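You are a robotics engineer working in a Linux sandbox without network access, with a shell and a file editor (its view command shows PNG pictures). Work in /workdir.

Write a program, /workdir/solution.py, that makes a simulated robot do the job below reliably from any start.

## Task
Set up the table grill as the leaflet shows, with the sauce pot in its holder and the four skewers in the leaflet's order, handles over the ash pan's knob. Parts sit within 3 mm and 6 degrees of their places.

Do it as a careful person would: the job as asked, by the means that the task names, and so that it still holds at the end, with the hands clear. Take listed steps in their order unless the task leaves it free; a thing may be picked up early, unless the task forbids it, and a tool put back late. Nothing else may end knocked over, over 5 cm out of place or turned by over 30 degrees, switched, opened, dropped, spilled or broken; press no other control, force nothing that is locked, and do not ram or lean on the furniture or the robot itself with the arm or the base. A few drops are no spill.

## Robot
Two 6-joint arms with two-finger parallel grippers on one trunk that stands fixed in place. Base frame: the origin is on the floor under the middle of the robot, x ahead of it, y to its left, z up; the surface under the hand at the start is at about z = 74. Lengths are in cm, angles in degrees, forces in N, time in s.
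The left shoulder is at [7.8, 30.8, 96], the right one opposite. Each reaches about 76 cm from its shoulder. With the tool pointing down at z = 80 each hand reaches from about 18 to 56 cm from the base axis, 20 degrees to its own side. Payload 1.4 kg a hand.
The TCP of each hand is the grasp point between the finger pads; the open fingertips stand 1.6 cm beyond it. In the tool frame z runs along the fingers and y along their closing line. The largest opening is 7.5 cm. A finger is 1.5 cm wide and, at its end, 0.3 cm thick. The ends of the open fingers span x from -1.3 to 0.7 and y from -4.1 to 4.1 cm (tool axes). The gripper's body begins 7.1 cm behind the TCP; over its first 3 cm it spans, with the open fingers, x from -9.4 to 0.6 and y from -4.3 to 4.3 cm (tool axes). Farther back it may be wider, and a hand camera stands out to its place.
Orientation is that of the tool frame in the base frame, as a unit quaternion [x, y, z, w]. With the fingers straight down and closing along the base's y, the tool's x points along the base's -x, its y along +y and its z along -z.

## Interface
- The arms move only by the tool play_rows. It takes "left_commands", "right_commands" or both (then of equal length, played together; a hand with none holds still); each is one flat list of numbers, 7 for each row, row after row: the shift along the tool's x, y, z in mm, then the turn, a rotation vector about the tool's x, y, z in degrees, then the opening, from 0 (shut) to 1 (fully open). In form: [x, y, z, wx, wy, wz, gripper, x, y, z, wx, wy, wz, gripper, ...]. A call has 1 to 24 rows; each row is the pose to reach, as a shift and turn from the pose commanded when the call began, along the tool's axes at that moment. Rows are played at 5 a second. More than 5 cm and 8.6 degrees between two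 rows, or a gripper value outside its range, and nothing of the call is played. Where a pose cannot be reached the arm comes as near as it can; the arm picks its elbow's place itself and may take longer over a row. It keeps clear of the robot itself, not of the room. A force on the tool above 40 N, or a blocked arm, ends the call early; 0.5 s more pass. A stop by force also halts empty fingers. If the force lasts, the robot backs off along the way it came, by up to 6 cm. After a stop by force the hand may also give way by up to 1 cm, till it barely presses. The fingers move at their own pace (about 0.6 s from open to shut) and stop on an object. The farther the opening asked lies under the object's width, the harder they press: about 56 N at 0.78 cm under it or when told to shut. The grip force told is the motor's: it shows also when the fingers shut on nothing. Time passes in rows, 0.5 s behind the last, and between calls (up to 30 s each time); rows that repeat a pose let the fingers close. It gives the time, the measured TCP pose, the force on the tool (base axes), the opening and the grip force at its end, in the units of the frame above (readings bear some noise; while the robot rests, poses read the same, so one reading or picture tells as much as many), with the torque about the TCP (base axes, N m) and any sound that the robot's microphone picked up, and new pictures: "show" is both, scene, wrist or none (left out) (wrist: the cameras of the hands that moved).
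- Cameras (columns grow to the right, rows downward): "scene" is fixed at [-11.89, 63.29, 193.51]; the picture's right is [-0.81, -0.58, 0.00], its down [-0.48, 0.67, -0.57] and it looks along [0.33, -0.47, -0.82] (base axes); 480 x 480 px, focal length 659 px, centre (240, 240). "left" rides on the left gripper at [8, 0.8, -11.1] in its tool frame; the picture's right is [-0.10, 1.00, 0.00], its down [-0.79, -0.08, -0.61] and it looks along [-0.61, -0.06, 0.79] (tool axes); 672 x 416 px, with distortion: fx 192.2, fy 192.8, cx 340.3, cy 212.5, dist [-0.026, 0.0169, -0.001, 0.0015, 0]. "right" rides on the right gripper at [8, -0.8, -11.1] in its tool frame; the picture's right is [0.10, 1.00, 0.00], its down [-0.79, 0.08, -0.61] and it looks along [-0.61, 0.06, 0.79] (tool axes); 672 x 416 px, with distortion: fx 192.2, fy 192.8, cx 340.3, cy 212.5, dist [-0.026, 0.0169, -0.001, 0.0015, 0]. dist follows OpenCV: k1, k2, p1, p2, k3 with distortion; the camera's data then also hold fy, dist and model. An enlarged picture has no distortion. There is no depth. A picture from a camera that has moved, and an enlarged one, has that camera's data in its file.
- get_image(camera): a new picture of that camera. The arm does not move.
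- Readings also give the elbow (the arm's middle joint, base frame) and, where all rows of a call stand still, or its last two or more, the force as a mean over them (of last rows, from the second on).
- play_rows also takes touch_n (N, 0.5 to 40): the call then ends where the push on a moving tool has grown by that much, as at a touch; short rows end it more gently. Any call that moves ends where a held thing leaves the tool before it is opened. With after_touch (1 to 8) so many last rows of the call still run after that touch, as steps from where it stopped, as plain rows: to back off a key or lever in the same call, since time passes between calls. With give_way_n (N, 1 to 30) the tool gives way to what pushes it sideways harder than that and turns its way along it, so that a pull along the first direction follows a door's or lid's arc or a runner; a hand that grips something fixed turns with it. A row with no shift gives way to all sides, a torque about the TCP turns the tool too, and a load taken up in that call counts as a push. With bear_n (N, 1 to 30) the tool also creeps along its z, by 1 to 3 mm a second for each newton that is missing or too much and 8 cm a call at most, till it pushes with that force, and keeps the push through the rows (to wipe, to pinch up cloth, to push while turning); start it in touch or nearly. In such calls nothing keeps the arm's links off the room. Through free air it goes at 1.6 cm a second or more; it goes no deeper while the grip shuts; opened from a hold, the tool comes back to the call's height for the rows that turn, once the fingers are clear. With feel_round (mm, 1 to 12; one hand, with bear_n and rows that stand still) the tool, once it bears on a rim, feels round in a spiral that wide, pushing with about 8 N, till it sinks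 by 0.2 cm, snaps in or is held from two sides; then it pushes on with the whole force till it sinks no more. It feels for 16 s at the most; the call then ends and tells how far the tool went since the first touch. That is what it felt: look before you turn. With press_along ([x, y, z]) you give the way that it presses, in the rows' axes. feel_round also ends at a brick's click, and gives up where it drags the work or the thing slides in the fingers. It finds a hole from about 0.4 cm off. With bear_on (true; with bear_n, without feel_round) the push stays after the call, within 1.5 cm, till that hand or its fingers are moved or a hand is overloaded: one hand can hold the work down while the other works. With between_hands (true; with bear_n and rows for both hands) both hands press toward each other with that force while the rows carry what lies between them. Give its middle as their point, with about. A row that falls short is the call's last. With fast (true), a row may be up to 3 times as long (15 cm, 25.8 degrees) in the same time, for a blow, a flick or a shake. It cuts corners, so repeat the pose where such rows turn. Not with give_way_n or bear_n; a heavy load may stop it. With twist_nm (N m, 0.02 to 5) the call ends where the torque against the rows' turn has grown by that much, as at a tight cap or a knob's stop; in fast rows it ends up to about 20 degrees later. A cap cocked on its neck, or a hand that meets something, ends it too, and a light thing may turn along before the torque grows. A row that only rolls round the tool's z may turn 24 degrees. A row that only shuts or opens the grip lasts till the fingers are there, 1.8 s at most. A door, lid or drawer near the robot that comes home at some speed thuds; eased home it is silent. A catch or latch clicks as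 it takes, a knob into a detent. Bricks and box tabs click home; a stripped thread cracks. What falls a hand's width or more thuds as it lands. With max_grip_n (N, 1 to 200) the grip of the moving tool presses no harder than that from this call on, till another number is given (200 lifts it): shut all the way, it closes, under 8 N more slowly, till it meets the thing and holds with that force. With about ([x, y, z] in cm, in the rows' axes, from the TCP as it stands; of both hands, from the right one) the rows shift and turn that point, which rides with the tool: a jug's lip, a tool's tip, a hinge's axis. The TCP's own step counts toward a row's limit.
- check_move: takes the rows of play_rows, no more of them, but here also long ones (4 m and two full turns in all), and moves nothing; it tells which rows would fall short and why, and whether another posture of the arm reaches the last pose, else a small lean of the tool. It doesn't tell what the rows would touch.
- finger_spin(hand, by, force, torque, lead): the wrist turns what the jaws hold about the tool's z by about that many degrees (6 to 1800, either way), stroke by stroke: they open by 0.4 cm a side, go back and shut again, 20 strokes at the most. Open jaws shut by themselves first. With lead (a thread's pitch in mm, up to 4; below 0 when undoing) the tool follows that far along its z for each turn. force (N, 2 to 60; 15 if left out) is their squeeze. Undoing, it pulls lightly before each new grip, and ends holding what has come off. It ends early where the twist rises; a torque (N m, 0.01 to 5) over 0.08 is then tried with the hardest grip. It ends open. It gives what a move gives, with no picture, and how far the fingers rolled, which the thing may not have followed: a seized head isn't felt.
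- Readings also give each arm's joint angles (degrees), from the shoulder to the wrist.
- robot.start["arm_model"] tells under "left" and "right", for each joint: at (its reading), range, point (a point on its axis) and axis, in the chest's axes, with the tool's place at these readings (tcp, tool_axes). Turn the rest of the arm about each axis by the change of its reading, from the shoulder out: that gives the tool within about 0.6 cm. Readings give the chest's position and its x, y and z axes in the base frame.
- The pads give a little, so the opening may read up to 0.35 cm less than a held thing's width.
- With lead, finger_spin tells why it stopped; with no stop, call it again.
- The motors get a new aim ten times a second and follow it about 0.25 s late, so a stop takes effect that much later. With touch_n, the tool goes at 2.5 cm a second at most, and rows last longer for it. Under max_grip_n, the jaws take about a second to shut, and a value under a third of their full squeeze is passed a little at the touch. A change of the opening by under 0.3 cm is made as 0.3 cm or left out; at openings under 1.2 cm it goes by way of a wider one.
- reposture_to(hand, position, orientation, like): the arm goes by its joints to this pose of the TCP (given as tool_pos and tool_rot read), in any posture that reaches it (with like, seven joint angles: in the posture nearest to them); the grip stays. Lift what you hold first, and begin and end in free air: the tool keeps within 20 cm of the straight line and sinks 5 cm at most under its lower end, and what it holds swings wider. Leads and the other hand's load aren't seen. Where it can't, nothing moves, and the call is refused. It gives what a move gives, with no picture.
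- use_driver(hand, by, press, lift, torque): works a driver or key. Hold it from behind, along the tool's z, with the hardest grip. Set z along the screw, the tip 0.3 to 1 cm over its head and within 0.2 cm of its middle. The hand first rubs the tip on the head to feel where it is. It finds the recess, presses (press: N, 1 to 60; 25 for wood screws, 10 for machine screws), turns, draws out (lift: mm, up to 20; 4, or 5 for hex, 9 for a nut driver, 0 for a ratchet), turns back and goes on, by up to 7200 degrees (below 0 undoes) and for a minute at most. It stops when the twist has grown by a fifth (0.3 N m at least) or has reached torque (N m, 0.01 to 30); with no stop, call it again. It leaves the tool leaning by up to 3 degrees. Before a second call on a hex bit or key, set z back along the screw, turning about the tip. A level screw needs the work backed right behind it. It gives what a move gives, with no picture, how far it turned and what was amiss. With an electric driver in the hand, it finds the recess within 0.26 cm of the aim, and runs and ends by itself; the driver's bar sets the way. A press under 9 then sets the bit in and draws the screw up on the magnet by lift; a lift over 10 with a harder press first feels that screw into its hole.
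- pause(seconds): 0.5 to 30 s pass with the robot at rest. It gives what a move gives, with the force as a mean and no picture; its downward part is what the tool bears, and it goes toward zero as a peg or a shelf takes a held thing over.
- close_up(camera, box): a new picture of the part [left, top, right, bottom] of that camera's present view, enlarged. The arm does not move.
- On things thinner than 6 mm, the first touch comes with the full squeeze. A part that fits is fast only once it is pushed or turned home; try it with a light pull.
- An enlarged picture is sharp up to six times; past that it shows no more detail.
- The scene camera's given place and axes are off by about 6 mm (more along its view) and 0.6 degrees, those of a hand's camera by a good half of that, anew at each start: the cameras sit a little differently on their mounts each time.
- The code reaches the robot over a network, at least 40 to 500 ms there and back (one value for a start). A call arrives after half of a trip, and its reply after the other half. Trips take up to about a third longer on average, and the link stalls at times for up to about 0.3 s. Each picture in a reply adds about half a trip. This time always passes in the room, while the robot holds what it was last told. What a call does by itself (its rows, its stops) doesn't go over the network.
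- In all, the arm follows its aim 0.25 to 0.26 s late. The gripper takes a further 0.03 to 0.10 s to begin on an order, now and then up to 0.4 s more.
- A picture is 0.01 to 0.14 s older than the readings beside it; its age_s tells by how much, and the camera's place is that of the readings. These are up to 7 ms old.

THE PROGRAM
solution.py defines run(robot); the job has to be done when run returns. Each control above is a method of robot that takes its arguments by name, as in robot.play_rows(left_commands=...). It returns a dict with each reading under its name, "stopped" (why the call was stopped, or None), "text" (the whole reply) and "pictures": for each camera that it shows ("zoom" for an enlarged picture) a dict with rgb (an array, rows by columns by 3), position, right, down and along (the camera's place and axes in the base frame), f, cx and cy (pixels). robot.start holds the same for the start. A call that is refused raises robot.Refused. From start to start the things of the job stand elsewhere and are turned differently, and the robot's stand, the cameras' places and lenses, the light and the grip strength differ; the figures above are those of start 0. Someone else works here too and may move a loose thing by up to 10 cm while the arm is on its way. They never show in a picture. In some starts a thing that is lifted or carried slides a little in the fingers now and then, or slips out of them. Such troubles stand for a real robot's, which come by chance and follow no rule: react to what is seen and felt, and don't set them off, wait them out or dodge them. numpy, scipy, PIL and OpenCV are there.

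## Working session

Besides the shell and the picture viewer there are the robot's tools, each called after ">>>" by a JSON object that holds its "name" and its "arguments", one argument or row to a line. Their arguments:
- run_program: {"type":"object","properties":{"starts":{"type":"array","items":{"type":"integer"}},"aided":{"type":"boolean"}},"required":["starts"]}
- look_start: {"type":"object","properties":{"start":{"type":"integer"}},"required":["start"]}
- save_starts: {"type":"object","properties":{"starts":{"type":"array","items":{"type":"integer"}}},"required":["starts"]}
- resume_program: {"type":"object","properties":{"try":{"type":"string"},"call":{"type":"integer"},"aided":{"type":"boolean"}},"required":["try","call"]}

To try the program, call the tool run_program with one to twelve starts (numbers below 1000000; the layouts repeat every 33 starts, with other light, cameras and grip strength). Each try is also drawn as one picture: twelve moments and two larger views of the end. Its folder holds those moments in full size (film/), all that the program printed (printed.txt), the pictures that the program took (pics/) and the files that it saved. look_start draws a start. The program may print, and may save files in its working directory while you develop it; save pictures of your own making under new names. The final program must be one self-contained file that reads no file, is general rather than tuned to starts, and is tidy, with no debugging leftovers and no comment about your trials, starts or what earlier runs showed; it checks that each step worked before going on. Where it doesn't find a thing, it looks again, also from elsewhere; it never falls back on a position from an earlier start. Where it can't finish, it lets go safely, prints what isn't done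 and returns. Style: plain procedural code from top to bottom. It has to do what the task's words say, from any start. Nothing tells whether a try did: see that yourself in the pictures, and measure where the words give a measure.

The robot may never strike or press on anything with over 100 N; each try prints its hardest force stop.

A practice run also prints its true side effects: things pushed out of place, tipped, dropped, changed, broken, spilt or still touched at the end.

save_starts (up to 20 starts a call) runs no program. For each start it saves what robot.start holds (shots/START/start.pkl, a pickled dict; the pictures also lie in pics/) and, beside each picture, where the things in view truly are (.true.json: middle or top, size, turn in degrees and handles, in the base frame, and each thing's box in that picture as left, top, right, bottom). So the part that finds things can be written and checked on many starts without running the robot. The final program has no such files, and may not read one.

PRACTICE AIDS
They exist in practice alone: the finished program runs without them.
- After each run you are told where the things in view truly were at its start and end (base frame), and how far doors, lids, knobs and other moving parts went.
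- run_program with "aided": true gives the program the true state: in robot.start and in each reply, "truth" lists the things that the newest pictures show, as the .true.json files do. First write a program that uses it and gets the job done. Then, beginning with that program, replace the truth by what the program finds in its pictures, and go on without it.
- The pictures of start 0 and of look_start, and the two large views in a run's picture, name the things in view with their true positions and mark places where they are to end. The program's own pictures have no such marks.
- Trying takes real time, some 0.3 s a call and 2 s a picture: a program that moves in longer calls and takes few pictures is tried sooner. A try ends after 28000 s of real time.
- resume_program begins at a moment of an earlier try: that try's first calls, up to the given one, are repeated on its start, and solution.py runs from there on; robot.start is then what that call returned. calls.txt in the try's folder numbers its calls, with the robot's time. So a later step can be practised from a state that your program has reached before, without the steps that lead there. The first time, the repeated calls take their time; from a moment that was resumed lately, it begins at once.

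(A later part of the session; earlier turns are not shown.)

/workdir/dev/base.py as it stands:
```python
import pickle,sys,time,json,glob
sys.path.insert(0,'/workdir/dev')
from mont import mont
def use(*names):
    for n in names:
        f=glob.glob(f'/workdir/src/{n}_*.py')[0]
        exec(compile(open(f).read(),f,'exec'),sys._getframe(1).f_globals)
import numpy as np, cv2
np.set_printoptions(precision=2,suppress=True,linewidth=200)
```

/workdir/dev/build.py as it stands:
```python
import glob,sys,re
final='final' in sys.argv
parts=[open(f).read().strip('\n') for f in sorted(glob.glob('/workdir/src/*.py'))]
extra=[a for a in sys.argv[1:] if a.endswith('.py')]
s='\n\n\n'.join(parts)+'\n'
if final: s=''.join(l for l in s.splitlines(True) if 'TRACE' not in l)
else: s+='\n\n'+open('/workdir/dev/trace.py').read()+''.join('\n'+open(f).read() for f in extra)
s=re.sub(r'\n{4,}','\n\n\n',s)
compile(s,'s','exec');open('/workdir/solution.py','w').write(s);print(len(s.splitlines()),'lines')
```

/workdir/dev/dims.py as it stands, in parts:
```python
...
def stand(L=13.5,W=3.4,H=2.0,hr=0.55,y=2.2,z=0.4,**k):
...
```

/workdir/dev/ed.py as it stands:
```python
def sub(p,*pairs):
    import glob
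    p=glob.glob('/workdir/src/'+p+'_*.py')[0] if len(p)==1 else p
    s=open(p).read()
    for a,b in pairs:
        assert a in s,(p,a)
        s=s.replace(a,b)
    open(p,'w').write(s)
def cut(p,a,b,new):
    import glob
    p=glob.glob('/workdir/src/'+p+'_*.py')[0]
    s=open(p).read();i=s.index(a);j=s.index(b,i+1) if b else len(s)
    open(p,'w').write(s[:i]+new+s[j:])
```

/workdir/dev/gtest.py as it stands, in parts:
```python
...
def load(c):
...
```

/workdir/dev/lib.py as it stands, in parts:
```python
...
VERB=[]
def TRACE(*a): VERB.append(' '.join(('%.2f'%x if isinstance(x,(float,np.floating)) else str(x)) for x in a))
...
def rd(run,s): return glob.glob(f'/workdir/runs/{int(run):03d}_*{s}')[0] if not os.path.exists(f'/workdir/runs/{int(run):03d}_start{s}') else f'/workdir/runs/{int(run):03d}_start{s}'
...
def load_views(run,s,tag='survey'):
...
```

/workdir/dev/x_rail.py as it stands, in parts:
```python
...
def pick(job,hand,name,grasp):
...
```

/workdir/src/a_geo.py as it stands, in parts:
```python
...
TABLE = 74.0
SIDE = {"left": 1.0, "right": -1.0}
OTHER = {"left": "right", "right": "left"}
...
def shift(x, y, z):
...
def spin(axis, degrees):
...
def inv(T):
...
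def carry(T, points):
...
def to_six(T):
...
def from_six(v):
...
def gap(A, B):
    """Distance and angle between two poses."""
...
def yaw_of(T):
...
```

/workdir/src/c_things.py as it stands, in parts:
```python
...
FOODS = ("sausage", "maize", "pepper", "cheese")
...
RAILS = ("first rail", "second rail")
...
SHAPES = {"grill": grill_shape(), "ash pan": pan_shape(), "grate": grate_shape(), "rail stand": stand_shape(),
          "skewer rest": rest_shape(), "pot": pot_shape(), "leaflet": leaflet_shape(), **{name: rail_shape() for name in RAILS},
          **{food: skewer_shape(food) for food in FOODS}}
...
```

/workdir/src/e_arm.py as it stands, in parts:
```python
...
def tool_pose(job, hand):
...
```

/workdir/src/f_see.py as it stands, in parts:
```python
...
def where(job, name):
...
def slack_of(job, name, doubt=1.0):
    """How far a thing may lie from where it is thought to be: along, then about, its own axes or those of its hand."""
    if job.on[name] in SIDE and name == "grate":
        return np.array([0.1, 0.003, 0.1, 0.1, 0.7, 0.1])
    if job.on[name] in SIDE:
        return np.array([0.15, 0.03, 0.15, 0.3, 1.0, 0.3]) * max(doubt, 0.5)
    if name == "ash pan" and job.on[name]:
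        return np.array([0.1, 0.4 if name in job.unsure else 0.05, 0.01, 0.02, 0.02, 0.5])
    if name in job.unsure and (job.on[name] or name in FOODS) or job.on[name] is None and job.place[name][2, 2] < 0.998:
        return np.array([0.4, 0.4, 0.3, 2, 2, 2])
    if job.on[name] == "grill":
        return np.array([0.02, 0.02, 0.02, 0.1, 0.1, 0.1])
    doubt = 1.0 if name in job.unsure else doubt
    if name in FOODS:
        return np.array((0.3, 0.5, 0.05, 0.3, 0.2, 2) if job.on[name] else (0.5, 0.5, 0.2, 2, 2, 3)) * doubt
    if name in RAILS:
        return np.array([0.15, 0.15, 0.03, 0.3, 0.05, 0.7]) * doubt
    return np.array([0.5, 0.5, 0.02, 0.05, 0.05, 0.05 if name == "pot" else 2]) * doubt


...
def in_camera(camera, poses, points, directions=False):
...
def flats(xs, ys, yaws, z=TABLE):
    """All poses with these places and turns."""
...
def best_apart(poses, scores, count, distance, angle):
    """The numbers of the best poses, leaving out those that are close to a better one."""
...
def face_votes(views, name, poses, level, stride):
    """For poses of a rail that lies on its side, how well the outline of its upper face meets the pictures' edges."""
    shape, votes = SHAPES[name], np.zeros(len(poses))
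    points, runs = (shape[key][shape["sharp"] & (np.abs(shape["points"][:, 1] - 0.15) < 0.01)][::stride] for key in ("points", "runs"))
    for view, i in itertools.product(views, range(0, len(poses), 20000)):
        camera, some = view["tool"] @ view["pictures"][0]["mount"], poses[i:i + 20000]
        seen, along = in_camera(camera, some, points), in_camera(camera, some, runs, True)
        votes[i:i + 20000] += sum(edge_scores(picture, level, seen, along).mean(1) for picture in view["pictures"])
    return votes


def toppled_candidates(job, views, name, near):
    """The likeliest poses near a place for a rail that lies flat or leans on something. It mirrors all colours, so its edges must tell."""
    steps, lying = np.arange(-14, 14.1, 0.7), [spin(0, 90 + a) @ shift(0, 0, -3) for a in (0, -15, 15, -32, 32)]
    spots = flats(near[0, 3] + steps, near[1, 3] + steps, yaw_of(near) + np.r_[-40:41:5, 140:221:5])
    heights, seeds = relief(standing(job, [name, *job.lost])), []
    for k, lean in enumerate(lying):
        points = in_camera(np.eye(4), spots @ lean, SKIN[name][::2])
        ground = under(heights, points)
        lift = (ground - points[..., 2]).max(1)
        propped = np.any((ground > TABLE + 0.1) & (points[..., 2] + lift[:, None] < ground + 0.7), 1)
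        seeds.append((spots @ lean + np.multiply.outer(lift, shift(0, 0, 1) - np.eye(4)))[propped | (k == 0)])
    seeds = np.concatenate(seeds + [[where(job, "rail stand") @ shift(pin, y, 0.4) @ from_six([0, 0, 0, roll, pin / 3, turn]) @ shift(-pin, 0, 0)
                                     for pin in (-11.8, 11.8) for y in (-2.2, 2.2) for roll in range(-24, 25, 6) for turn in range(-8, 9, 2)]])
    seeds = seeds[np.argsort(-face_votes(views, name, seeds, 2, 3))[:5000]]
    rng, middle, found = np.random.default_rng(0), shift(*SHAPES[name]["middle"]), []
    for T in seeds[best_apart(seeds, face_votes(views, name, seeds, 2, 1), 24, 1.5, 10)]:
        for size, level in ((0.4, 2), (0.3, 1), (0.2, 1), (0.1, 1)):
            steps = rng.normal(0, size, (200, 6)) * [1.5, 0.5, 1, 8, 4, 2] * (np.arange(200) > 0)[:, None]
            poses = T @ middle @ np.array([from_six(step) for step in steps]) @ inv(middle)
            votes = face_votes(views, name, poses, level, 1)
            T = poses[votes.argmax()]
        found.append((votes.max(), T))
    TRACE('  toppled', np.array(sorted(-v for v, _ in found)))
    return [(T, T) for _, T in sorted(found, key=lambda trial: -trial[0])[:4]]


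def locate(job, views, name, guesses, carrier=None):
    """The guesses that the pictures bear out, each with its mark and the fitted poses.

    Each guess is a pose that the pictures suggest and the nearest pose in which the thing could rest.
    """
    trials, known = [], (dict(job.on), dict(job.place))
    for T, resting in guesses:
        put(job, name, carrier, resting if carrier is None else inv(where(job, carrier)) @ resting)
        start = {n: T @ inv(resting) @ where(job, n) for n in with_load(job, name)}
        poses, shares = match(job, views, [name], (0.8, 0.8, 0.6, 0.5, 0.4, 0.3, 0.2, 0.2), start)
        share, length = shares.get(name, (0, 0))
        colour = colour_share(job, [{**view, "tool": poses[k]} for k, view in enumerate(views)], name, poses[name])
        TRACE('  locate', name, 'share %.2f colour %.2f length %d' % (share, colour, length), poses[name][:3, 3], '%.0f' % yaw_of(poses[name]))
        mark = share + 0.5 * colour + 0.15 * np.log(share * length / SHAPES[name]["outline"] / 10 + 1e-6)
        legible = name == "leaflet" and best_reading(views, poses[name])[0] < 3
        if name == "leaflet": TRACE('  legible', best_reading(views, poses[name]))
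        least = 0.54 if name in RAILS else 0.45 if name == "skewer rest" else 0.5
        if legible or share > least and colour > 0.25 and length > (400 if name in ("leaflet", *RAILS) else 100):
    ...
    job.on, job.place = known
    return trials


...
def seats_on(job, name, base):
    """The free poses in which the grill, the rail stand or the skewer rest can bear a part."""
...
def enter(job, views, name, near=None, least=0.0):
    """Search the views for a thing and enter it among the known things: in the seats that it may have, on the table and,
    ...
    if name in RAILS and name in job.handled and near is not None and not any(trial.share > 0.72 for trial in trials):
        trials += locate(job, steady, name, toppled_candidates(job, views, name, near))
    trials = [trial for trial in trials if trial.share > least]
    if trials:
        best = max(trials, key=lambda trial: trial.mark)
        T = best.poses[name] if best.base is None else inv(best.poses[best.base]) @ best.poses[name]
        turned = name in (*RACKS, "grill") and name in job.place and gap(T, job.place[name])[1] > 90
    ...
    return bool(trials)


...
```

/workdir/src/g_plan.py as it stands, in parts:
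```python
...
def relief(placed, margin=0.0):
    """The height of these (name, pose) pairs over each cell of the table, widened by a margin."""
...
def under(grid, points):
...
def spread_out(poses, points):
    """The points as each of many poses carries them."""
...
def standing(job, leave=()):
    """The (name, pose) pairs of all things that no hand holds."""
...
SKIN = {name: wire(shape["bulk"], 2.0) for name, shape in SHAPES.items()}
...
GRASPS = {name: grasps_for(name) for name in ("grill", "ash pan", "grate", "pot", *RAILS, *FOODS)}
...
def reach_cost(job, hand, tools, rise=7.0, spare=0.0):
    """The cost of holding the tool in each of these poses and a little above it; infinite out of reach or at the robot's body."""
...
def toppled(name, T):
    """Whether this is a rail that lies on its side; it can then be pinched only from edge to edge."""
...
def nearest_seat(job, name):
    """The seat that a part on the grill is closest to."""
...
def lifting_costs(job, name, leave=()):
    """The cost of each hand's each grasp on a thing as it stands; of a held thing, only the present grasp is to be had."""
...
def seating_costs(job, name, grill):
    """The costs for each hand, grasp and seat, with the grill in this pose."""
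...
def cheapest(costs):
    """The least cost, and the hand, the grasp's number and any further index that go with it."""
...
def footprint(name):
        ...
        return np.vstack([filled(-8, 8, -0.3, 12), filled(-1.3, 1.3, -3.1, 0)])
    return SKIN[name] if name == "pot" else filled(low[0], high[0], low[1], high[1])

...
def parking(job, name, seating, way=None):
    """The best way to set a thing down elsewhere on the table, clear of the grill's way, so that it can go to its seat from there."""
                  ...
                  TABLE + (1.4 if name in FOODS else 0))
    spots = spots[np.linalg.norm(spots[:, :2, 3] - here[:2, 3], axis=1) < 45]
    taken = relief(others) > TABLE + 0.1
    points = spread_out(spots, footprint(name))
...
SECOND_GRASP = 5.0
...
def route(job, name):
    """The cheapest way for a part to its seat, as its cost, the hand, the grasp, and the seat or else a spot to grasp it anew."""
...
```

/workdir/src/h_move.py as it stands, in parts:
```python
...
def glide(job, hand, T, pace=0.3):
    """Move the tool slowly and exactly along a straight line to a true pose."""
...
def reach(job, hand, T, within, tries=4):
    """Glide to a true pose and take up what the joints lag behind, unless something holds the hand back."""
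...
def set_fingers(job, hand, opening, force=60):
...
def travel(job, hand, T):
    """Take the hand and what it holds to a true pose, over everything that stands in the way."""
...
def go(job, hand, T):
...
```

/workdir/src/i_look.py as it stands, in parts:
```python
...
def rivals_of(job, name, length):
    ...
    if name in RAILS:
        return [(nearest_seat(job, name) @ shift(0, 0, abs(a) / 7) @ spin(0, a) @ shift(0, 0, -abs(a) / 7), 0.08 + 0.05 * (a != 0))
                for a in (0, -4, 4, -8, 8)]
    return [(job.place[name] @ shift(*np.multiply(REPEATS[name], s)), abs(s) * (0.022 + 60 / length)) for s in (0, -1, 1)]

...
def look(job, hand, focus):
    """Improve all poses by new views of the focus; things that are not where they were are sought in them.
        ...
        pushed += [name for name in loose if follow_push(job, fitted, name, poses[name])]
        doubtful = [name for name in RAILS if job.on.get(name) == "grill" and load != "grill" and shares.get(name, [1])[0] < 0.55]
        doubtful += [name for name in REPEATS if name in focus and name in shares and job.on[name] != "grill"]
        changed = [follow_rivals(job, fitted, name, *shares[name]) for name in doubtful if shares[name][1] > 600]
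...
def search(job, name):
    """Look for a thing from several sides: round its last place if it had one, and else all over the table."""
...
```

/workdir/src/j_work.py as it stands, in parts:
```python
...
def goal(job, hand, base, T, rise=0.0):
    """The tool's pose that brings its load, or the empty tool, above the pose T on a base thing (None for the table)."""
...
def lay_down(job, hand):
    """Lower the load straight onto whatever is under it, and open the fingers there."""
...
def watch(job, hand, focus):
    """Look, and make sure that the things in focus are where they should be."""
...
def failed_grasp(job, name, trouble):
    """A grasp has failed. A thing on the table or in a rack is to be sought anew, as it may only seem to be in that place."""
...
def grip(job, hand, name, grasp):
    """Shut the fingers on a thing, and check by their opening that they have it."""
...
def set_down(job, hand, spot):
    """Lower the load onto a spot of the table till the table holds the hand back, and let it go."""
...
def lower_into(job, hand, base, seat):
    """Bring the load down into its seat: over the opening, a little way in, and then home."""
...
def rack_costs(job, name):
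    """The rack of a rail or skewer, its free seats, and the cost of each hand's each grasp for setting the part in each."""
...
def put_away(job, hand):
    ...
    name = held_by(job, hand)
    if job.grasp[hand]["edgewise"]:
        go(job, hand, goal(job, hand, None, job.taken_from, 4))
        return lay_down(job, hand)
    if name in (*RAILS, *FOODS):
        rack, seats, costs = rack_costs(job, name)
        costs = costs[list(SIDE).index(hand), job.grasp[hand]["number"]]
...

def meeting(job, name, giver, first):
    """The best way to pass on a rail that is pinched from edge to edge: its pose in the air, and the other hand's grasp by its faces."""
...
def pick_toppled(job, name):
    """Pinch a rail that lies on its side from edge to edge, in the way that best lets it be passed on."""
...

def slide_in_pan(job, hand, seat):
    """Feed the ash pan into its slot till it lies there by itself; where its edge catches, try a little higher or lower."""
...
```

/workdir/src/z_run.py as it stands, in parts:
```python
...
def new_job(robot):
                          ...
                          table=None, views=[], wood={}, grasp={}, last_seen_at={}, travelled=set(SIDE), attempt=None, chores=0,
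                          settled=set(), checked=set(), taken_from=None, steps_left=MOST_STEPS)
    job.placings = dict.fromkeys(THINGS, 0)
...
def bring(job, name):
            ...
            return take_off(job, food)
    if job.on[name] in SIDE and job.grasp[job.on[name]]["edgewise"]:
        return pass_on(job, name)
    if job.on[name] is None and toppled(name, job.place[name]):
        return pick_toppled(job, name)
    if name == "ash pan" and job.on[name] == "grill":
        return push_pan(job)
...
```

```bash
cd /workdir && cat > /tmp/e.py <<'EOF'
from ed import *
cut('f','    seeds = np.concatenate(seeds + [[where','    seeds = seeds[np.argsort(-face_votes(views, name, seeds, 2, 3))','''    perched = [shift(pin, y, 0.4) @ from_six([0, 0, 0, roll, pin / 3, turn]) @ shift(-pin, 0, 0)
               for pin in (-11.8, 11.8) for y in (-2.2, 2.2) for roll in range(-24, 25, 6) for turn in range(-8, 9, 2)]
    seeds = np.concatenate(seeds + [where(job, "rail stand") @ np.array(perched)])
''')
sub('f',('''    """The likeliest poses near a place for a rail that lies flat or leans on something. It mirrors all colours, so its edges must tell."""''',
'''    """The likeliest poses near a place for a rail that lies flat, leans on something or has only one pin in the stand.

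    It mirrors all colours, so its edges must tell.
    """'''),
('''    """For poses of a rail that lies on its side, how well the outline of its upper face meets the pictures' edges."""''',
'''    """For poses of a fallen rail, how well the outline of its upper face meets the pictures' edges."""'''))
sub('g',('''    return SKIN[name] if name == "pot" else filled''','''    return SKIN[name] if name in ("pot", *RAILS) else filled'''),
('''    spots = spots[np.linalg.norm(spots[:, :2, 3] - here[:2, 3], axis=1) < 45]
''','''    if name in RAILS:
        spots = spots @ shift(0, 0, 0.38) @ spin(0, np.copysign(90, here[2, 1]))
    spots = spots[np.linalg.norm(spots[:, :2, 3] - here[:2, 3], axis=1) < 45]
'''))
sub('j',('''    if job.grasp[hand]["edgewise"]:
        go(job, hand, goal(job, hand, None, job.taken_from, 4))
        return lay_down(job, hand)
    if name in (*RAILS, *FOODS):
''','''    if name in (*RAILS, *FOODS) and not job.grasp[hand]["edgewise"]:
'''))
cut('j','def meeting(','def slide_in_pan','''MEETINGS = np.concatenate([flats((30, 35, 40), (-6, 2, 10, 18), range(0, 360, 15), z) @ spin(0, roll) @ shift(0, 0, -4.4)
                           for z in (94, 99) for roll in (-55, -45, 45, 55)])


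def meeting_costs(job, name, giver):
    """The cost of passing a rail on in the air, for each grasp of the giver, each grasp of the other hand and each of the MEETINGS."""
    taker, costs = OTHER[giver], np.full((2, len(GRASPS[name]), len(MEETINGS)), np.inf)
    seating, racking = seating_costs(job, name, where(job, "grill")), rack_costs(job, name)[2]
    onward = np.minimum(seating.min(2), racking.min(2) + SECOND_GRASP)[list(SIDE).index(taker)]
    for k, grasp in enumerate(GRASPS[name]):
        hand, tools = giver if grasp["edgewise"] else taker, MEETINGS @ grasp["pose"]
        facing = 3 * (1 + tools[:, 1, 2] * SIDE[hand])
        backs = (0, -6) if hand == giver else (0, -9)
        costs[int(hand == taker), k] = facing + sum(reach_cost(job, hand, tools @ shift(0, 0, back), 0) for back in backs)
    along = np.array([grasp["pose"][0, 3] for grasp in GRASPS[name]])
    pairs = np.where(np.abs(along[:, None] - along) > 8, onward, np.inf)
    below = under(relief(standing(job, [name]), 3), spread_out(MEETINGS, SKIN[name])).max(1) - TABLE
    return costs[0][:, None] + costs[1] + pairs[..., None] + below / 5


def pass_on(job, name, meeting, grasp):
    """Hold a rail out in the pose of the meeting, and take it over with the other hand."""
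    giver, taker = job.on[name], OTHER[job.on[name]]
    go(job, giver, goal(job, giver, None, meeting))
    watch(job, giver, [name])
    job.opening[taker], job.grasp[taker] = 5.5, grasp
    travel(job, taker, where(job, name) @ grasp["pose"] @ shift(0, 0, -9))
    for back in (-4, 0):
        reach(job, taker, where(job, name) @ grasp["pose"] @ shift(0, 0, back), (0.4, 0.4), 2)
        if back:
            look(job, taker, [name])
    grip(job, taker, name, grasp)
    set_fingers(job, giver, 6)
    glide(job, giver, tool_pose(job, giver) @ shift(0, 0, -6), 0.5)
    set_fingers(job, giver, 7.5)
    watch(job, taker, [name])


def raise_rail(job, name):
    """Pinch a toppled rail from edge to edge and pass it to the other hand, which can then hold it upright.

    If only the first hand could place it, it is laid down within reach of the other. An upright rail beside it is placed first.
    """
    other = RAILS[name == RAILS[0]]
    if job.on[name] is None and job.on[other] == "rail stand" and gap(where(job, name), where(job, other))[0] < 9:
        cost, hand, grasp, seat, _ = route(job, other)
        TRACE('bring', other, cost, hand, grasp["number"], 'first')
        if np.isfinite(cost):
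            pick(job, hand, other, grasp)
            return lower_into(job, hand, "grill", seat)
    meetings = {hand: meeting_costs(job, name, hand) for hand in SIDE}
    passing = np.array([meetings[hand].min((1, 2)) for hand in SIDE])
    cost, hand, k = cheapest(lifting_costs(job, name) + passing)
    TRACE('bring', name, cost, hand, k, 'edgewise')
    if np.isfinite(cost):
        second, meeting = np.unravel_index(meetings[hand][k].argmin(), meetings[hand][k].shape)
        TRACE('meeting', to_six(MEETINGS[meeting]), second)
        pick(job, hand, name, GRASPS[name][k])
        return pass_on(job, name, MEETINGS[meeting], GRASPS[name][second])
    cost, hand, grasp, spot = parking(job, name, passing[..., None])
    TRACE('relay', cost, hand, spot is not None and to_six(spot))
    if not np.isfinite(cost):
        raise failed_grasp(job, name, "cannot get at")
    pick(job, hand, name, grasp)
    return set_down(job, hand, spot)


''')
sub('z',(' taken_from=None,',''),
('''    if job.on[name] in SIDE and job.grasp[job.on[name]]["edgewise"]:
        return pass_on(job, name)
    if job.on[name] is None and toppled(name, job.place[name]):
        return pick_toppled(job, name)
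''','''    if job.grasp[job.on[name]]["edgewise"] if job.on[name] in SIDE else toppled(name, where(job, name)):
        return raise_rail(job, name)
'''))
EOF
dev/py /tmp/e.py; grep -n "taken_from" -r src dev/*.py | head; cat > /tmp/w.py <<'EOF'
from lib import *
import re,time
for s,name in ((338,RAILS[1]),(343,RAILS[1]),(340,RAILS[0]),(341,RAILS[0]),(342,RAILS[0]),(345,RAILS[1])):
    L=open(rd(45,s)+'/trace.txt').read();c=int(re.search(r'\[(\d+) [^\n]*TROUBLE dropped '+name,L).group(1))
    n=min(int(f.split('search')[-1][:-4]) for f in glob.glob(rd(45,s)+'/search*.pkl') if int(f.split('search')[-1][:-4])>c)
    st,vs,tr=pickle.load(open(rd(45,s)+f'/search{n}.pkl','rb'));job,vs=load_views(45,s,f'search{n}');v=vs[0][0]
    VERB.clear()
    ok=enter(job,[v],name,where(job,name));T=where(job,name)
    print(s,n,ok,job.on[name],carry(T,SHAPES[name]['middle']).round(1),'tilt %.0f'%np.degrees(np.arccos(T[2,2])),[(t['centre'],t['tilt'],t['yaw']) for t in tr if 'rail' in t['name'] and t['centre'][2]<83])
    if s==345: print('\n'.join(VERB)); print(route(job,name)[:2]); continue
    other=RAILS[name==RAILS[0]]
    if job.on[other]=='rail stand': print('  other',gap(where(job,name),where(job,other))[0],route(job,other)[:2])
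    t=time.time();m={h:meeting_costs(job,name,h) for h in SIDE};passing=np.array([m[h].min((1,2)) for h in SIDE]);t1=time.time()
    print('  direct',cheapest(lifting_costs(job,name)+passing),'%.1fs'%(t1-t))
    c,h,g,spot=parking(job,name,passing[...,None]);print('  relay',c,h,g and g['number'],spot is not None and (spot[:3,3].round(1),yaw_of(spot)),'%.1fs'%(time.time()-t1))
EOF
dev/py /tmp/w.py
```

```text
338 382 True None [49.5 33.7 78.2] tilt 11 [([49.8, 33.1, 76.4], 90, 9.0), ([49.6, 34.1, 75.0], 0, -80.0)]
  direct (np.float64(inf), 'left', np.int64(0)) 1.0s
  relay inf left 0 (array([49.2, 27.1, 74.4]), np.float64(-170.60998470706298)) 0.3s
343 353 True None [51.7 31.5 76.6] tilt 88 [([51.9, 31.9, 76.3], 90, -17.0), ([55.7, 35.5, 75.0], 0, -101.0)]
  direct (np.float64(inf), 'left', np.int64(0)) 1.0s
  relay 6.714052845861798 left 49 (array([37.3, 22.4, 74.4]), np.float64(-97.3152289131413)) 0.3s
340 308 True None [54.3 25.8 78.1] tilt 109 [([55.1, 28.9, 77.4], 10, 1.0), ([54.1, 25.3, 76.4], 90, 2.0), ([55.1, 26.4, 75.0], 0, -89.0)]
  other 7.6424383437758685 (np.float64(4.666666666666666), 'left')
  direct (np.float64(5.229597203385625), 'left', np.int64(50)) 1.1s
  relay 5.023655019497467 left 49 (array([52.9,  6.4, 74.4]), np.float64(-139.2580976482519)) 0.3s
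341 516 True None [52.7 26.8 76.5] tilt 98 [([54.1, 29.9, 77.4], 10, 0.0), ([52.8, 25.9, 76.4], 90, 2.0), ([54.0, 27.4, 75.0], 0, -90.0)]
  other 7.0261720203143705 (np.float64(2.259264806013043), 'left')
  direct (np.float64(4.9888526318529), 'left', np.int64(38)) 1.1s
  relay 5.716991549488381 left 38 (array([47.9, 11.3, 74.4]), np.float64(43.024795172991276)) 0.2s
342 408 True None [45.3 35.4 74.7] tilt 85 [([44.2, 45.2, 77.4], 0, 6.0), ([44.9, 35.9, 74.4], 90, 7.0), ([44.4, 43.0, 75.0], 0, -84.0)]
  other 12.359576998808086 (np.float64(0.8), 'left')
  direct (np.float64(inf), 'left', np.int64(0)) 0.9s
  relay inf left 0 (array([44.9, 32.5, 74.4]), np.float64(7.454285799885753)) 0.3s
345 394 True None [43.7 40.6 78.3] tilt 10 [([42.1, 41.3, 78.2], 10, 3.0), ([41.9, 39.2, 75.0], 0, -90.0)]
  locate second rail share 0.63 colour 0.50 length 1726 [42.97 40.56 74.5 ] -179
  locate second rail share 0.48 colour 0.50 length 1543 [43.3  35.11 74.34] 179
  locate second rail share 0.49 colour 0.50 length 661 [49.22 -6.61 80.83] -71
  toppled [-1.39 -1.28 -1.26 -1.11 -1.08 -1.07 -1.06 -1.03 -0.93 -0.92 -0.88 -0.84 -0.83 -0.82 -0.77 -0.73 -0.72 -0.7  -0.7  -0.67 -0.65 -0.65 -0.57 -0.53]
  locate second rail share 0.64 colour 0.50 length 1617 [42.51 41.9  75.04] 179
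  locate second rail share 0.70 colour 0.50 length 1613 [43.33 40.18 75.46] -178
  locate second rail share 0.69 colour 0.50 length 1536 [44.29 40.43 74.26] -178
  locate second rail share 0.53 colour 0.50 length 1186 [42.81 41.35 74.94] -176
(np.float64(1.4666666666666666), 'left')
```

```bash
cd /workdir && cat > /tmp/w2.py <<'EOF'
from lib import *
import re,time
from multiprocessing import Pool
def one(a):
    s,name,n=a
    st,vs,tr=pickle.load(open(rd(45,s)+f'/search{n}.pkl','rb'));job,vs=load_views(45,s,f'search{n}');v=vs[0][0]
    VERB.clear()
    ok=enter(job,[v],name,where(job,name));T=where(job,name)
    c=carry(T,SHAPES[name]['middle']);tr=[t for t in tr if 'rail' in t['name'] and 'stand' not in t['name']]
    t=min(tr,key=lambda t:np.linalg.norm(np.array(t['centre'])-c)) if tr else None
    return ' '.join(map(str,(s,n,ok,job.on[name],c.round(1),'tilt %.0f'%np.degrees(np.arccos(T[2,2])),t and (t['centre'],t['tilt']),'|',' '.join(re.search(r'share (\S+) .*length (\d+)',l).group(1)+'/'+re.search(r'length (\d+)',l).group(1) if 'locate' in l else '||' for l in VERB))))
jobs=[]
for s in range(336,346):
    L=open(rd(45,s)+'/trace.txt').read()
    for m in re.finditer(r'\[(\d+) [^\n]*TROUBLE dropped (\w+ rail)',L):
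        ns=[int(f.split('search')[-1][:-4]) for f in glob.glob(rd(45,s)+'/search*.pkl') if int(f.split('search')[-1][:-4])>int(m.group(1))]
        if ns: jobs.append((s,m.group(2),min(ns)))
with Pool(4) as p: print('\n'.join(p.map(one,jobs)))
EOF
nproc; dev/py /tmp/w2.py
```

```text
2
336 280 True None [43.4 29.2 74.1] tilt 89 ([42.4, 29.2, 74.4], 90) | 0.60/1573 0.33/1356 0.40/516 || 0.79/2129 0.75/1642 0.78/2155 0.60/1835
336 369 False None [41.6 38.  77. ] tilt 0 ([39.8, -7.4, 84.0], 0) | 0.47/1516 0.38/1447 0.54/969 || 0.47/1403 0.41/1424 0.42/1480 0.40/1455
337 312 True None [49.8 42.7 76. ] tilt 90 ([49.1, 42.0, 76.3], 90) | 0.22/1483 0.00/0 0.45/529 || 0.55/2146 0.50/1681 0.58/2096 0.82/1338
337 407 True None [52.4 34.  74.3] tilt 89 ([51.5, 33.3, 74.4], 90) | 0.48/1487 0.62/1535 0.55/1070 || 0.82/1809 0.59/1598 0.53/2074 0.61/1324
338 292 True rail stand [51.5 32.2 77.6] tilt 7 ([50.4, 32.0, 79.0], 0) | 0.74/1882 0.00/0 0.56/1031
338 382 True None [49.5 33.7 78.2] tilt 11 ([49.8, 33.1, 76.4], 90) | 0.15/1466 0.55/1713 0.53/836 || 0.64/1630 0.63/1408 0.62/1568 0.64/1624
339 297 True None [54.6 24.9 76.6] tilt 82 ([54.7, 25.0, 76.4], 90) | 0.20/1341 0.00/0 0.22/1312 || 0.87/1577 0.86/2172 0.87/2070 0.83/2238
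339 417 False None [57.  30.3 77. ] tilt 0 ([55.8, 30.7, 79.0], 0) | 0.47/2087 0.47/1417 0.20/1656 || 0.47/1678 0.48/2341 0.48/1368 0.49/1421
340 308 True None [54.3 25.8 78.1] tilt 109 ([54.1, 25.3, 76.4], 90) | 0.25/2194 0.00/0 0.34/725 || 0.65/2038 0.64/2028 0.67/2059 0.84/2241
341 516 True None [52.7 26.8 76.5] tilt 98 ([52.8, 25.9, 76.4], 90) | 0.62/1753 0.17/678 0.44/471 || 0.67/1972 0.64/2055 0.84/1711 0.87/2154
342 408 True None [45.3 35.4 74.7] tilt 85 ([44.9, 35.9, 74.4], 90) | 0.63/1512 0.67/1275 0.25/700 || 0.83/1637 0.89/2019 0.89/2023 0.89/2023
343 273 True rail stand [55.7 32.9 77.5] tilt 7 ([54.7, 33.2, 79.0], 0) | 0.66/1800 0.49/239 0.59/1657 || 0.58/2137 0.65/1022 0.59/909 0.62/969
343 353 True None [51.7 31.5 76.6] tilt 88 ([51.9, 31.9, 76.3], 90) | 0.46/1285 0.26/1398 0.45/1244 || 0.87/2208 0.83/1675 0.84/1810 0.87/2258
344 382 True None [54.3 36.9 77.6] tilt 10 ([52.3, 37.5, 79.0], 0) | 0.72/1783 0.00/0 0.44/736 || 0.69/1947 0.74/1328 0.73/1798 0.68/834
344 482 True None [50.5 22.  73.8] tilt 85 ([49.9, 22.6, 74.4], 90) | 0.52/1377 0.43/1283 0.25/645 || 0.84/2108 0.84/2105 0.84/2103 0.65/1837
345 328 True None [43.8 41.6 77.3] tilt 11 ([42.5, 41.6, 77.4], 0) | 0.62/1789 0.40/83 0.43/892 || 0.78/593 0.45/2173 0.55/2100 0.47/2208
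345 394 True None [43.7 40.6 78.3] tilt 10 ([42.1, 41.3, 78.2], 10) | 0.63/1726 0.48/1543 0.49/661 || 0.64/1617 0.70/1613 0.69/1536 0.53/1186
```

```bash
cd /workdir && cat > /tmp/e.py <<'EOF'
from ed import *
cut('f','def toppled_candidates(','def locate(','''def toppled_seeds(job, name, near):
    """Poses near a place in which a rail may lie flat or lean on something."""
    steps, lying = np.arange(-14, 14.1, 0.7), [spin(0, 90 + a) @ shift(0, 0, -3) for a in (0, -15, 15, -32, 32)]
    spots = flats(near[0, 3] + steps, near[1, 3] + steps, yaw_of(near) + np.r_[-40:41:5, 140:221:5])
    heights, seeds = relief(standing(job, [name, *job.lost])), []
    for k, lean in enumerate(lying):
        points = in_camera(np.eye(4), spots @ lean, SKIN[name][::2])
        ground = under(heights, points)
        lift = (ground - points[..., 2]).max(1)
        propped = np.any((ground > TABLE + 0.1) & (points[..., 2] + lift[:, None] < ground + 0.7), 1)
        seeds.append((spots @ lean + np.multiply.outer(lift, shift(0, 0, 1) - np.eye(4)))[propped | (k == 0)])
    return np.concatenate(seeds)


# Poses on the stand in which a rail has one pin in a hole, or both on its top.
PERCHES = np.array([shift(pin, y, 0.4) @ from_six([0, 0, 0, roll, pin / 3, turn]) @ shift(-pin, 0, 0)
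                    for pin in (-11.8, 11.8) for y in (-2.2, 2.2) for roll in range(-12, 13, 4) for turn in range(-8, 9, 2)]
                   + list(flats(np.linspace(-1.5, 1.5, 7), np.linspace(-3, 3, 13), range(-8, 9, 2), 2.0)))


def face_candidates(views, name, seeds, count):
    """The likeliest poses of a fallen rail near the seeds. It mirrors all colours, so its edges must tell."""
    seeds = seeds[np.argsort(-face_votes(views, name, seeds, 2, 3))[:5000]]
    rng, middle, found = np.random.default_rng(0), shift(*SHAPES[name]["middle"]), []
    for T in seeds[best_apart(seeds, face_votes(views, name, seeds, 2, 1), 6 * count, 1.5, 10)]:
        for size, level in ((0.4, 2), (0.3, 1), (0.2, 1), (0.1, 1)):
            steps = rng.normal(0, size, (200, 6)) * [1.5, 0.5, 1, 8, 4, 2] * (np.arange(200) > 0)[:, None]
            poses = T @ middle @ np.array([from_six(step) for step in steps]) @ inv(middle)
            votes = face_votes(views, name, poses, level, 1)
            T = poses[votes.argmax()]
        found.append((votes.max(), T))
    TRACE('  toppled', np.array(sorted(-v for v, _ in found)))
    return [(T, T) for _, T in sorted(found, key=lambda trial: -trial[0])[:count]]


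''')
sub('f',('''        trials += locate(job, steady, name, toppled_candidates(job, views, name, near))
''','''        for seeds, count in ((toppled_seeds(job, name, near), 4), (where(job, "rail stand") @ PERCHES, 2)):
            trials += locate(job, steady, name, face_candidates(views, name, seeds, count))
'''),
('''        best = max(trials, key=lambda trial: trial.mark)
        T = best''','''        best = max(trials, key=lambda trial: trial.mark + 0.08 * (name in RAILS and trial.base is not None))
        T = best'''))
sub('i',('''        return [(nearest_seat(job, name) @ shift(0, 0, abs(a) / 7) @ spin(0, a) @ shift(0, 0, -abs(a) / 7), 0.08 + 0.05 * (a != 0))
                for a in (0, -4, 4, -8, 8)]
''','''        seat = min(seats_on(job, name, job.on[name]), key=lambda seat: np.dot(gap(seat, job.place[name]), (1, 0.05)))
        return [(seat @ shift(0, 0, abs(a) / 7) @ spin(0, a) @ shift(0, 0, -abs(a) / 7), 0.08 + 0.05 * (a != 0)) for a in (0, -4, 4, -8, 8)]
'''),
('''        doubtful = [name for name in RAILS if job.on.get(name) == "grill" and load != "grill" and shares.get(name, [1])[0] < 0.55]
''','''        sockets = ("grill", "rail stand") if None in map(job.on.get, RAILS) else ("grill",)
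        doubtful = [name for name in RAILS if job.on.get(name) in sockets and load != "grill" and shares.get(name, [1])[0] < 0.55]
'''))
EOF
dev/py /tmp/e.py; sed -i 's/Pool(4)/Pool(2)/' /tmp/w2.py; dev/py /tmp/w2.py; ls runs/045_start345 | head -30
```

```text
336 280 True None [43.5 29.1 74. ] tilt 88 ([42.4, 29.2, 74.4], 90) | 0.60/1573 0.33/1356 0.40/516 || 0.79/2138 0.73/1647 0.78/2155 0.60/1835 || 0.56/1530 0.49/1245
336 369 False None [41.6 38.  77. ] tilt 0 ([39.8, -7.4, 84.0], 0) | 0.47/1516 0.38/1447 0.54/969 || 0.34/1800 0.31/1696 0.33/1771 0.32/1623 || 0.46/1501 0.39/1033
337 312 True None [49.7 42.6 76.4] tilt 91 ([49.1, 42.0, 76.3], 90) | 0.22/1483 0.00/0 0.45/529 || 0.87/2088 0.82/1342 0.86/2043 0.81/2037 || 0.55/2146 0.50/1681
337 407 True None [52.4 34.  74.3] tilt 89 ([51.5, 33.3, 74.4], 90) | 0.48/1487 0.62/1535 0.55/1070 || 0.82/1809 0.59/1598 0.53/2074 0.53/1390 || 0.57/1587 0.57/1632
338 292 True rail stand [51.5 32.2 77.6] tilt 7 ([50.4, 32.0, 79.0], 0) | 0.74/1882 0.00/0 0.56/1031
338 382 True None [50.3 33.5 76.9] tilt 91 ([49.8, 33.1, 76.4], 90) | 0.15/1466 0.55/1713 0.53/836 || 0.82/1929 0.81/1777 0.82/1922 0.80/1635 || 0.64/1630 0.62/1595
339 297 True None [54.6 24.9 76.6] tilt 82 ([54.7, 25.0, 76.4], 90) | 0.20/1341 0.00/0 0.22/1312 || 0.87/1577 0.86/2172 0.87/2070 0.84/2178 || 0.65/1732 0.65/1881
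339 417 True None [57.3 31.9 77.1] tilt 133 ([55.8, 30.7, 79.0], 0) | 0.47/2087 0.47/1417 0.20/1656 || 0.47/2510 0.40/2365 0.55/1183 0.37/2275 || 0.44/1873 0.46/1753
340 308 True None [54.8 25.7 77.1] tilt 108 ([54.1, 25.3, 76.4], 90) | 0.25/2194 0.00/0 0.34/725 || 0.83/2071 0.75/1779 0.69/1621 0.67/1519 || 0.66/2153 0.64/2140
341 516 True None [52.7 26.8 76.5] tilt 99 ([52.8, 25.9, 76.4], 90) | 0.62/1753 0.17/678 0.44/471 || 0.90/780 0.86/2159 0.59/2293 0.59/2296 || 0.66/1931 0.63/2071
342 408 True None [45.3 35.4 74.6] tilt 83 ([44.9, 35.9, 74.4], 90) | 0.63/1512 0.67/1275 0.25/700 || 0.84/1721 0.83/1637 0.89/2021 0.88/2029 || 0.62/1538 0.62/1573
343 273 True rail stand [55.7 32.9 77.5] tilt 7 ([54.7, 33.2, 79.0], 0) | 0.66/1800 0.49/239 0.59/1657 || 0.54/2020 0.54/1762 0.55/1546 0.48/1479 || 0.54/1834 0.57/969
343 353 True None [51.7 31.6 76.3] tilt 83 ([51.9, 31.9, 76.3], 90) | 0.46/1285 0.26/1398 0.45/1244 || 0.87/2191 0.83/1675 0.87/2258 0.83/2027 || 0.60/1948 0.57/1387
344 382 True rail stand [54.2 37.2 77.6] tilt 4 ([52.3, 37.5, 79.0], 0) | 0.72/1783 0.00/0 0.44/736 || 0.50/1733 0.46/1752 0.57/1500 0.53/1633 || 0.72/1427 0.75/1878
344 482 True None [50.6 22.  73.8] tilt 85 ([49.9, 22.6, 74.4], 90) | 0.52/1377 0.43/1283 0.25/645 || 0.82/2143 0.84/2103 0.84/2105 0.65/1832 || 0.58/1621 0.64/1487
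345 328 True None [44.4 35.8 78.7] tilt 5 ([42.9, 36.4, 79.0], 0) | 0.62/1789 0.40/83 0.43/892 || 0.47/2128 0.41/2394 0.40/2453 0.37/2117 || 0.70/1841 0.65/1886
345 394 True None [43.2 41.4 78.4] tilt 10 ([42.1, 41.3, 78.2], 10) | 0.63/1726 0.48/1543 0.49/661 || 0.60/1396 0.44/2056 0.43/1365 0.48/1194 || 0.71/1541 0.66/1551
calls.txt
film
film.png
look1.pkl
look10.pkl
look11.pkl
look12.pkl
look13.pkl
look14.pkl
look15.pkl
look16.pkl
look17.pkl
look18.pkl
look19.pkl
look2.pkl
look20.pkl
look21.pkl
look22.pkl
look23.pkl
look24.pkl
look25.pkl
look26.pkl
look27.pkl
look28.pkl
look29.pkl
look3.pkl
look30.pkl
look31.pkl
look32.pkl
look33.pkl
```

```bash
cd /workdir && cat > /tmp/e.py <<'EOF'
from ed import *
sub('f',('''            trials += locate(job, steady, name, face_candidates(views, name, seeds, count))
''','''            trials += [trial for trial in locate(job, steady, name, face_candidates(views, name, seeds, count)) if trial.share > 0.67]
'''))
sub('i',('''        return [(seat @ shift(0, 0, abs(a) / 7) @ spin(0, a) @ shift(0, 0, -abs(a) / 7), 0.08 + 0.05 * (a != 0)) for a in (0, -4, 4, -8, 8)]
''','''        return [(seat @ shift(0, 0, abs(a) / 7) @ spin(0, a) @ shift(0, 0, -abs(a) / 7), 0.08 + 0.05 * (a != 0))
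                for a in (0, -4, 4, -8, 8)]
'''))
EOF
dev/py /tmp/e.py; python3 dev/build.py final; awk 'length>140{print FILENAME": "FNR": "length}' solution.py; python3 -m pyflakes solution.py 2>&1 | head; python3 dev/build.py dev/x_rail.py
```

```text
2526 lines
python3.13: No module named pyflakes
2636 lines
```

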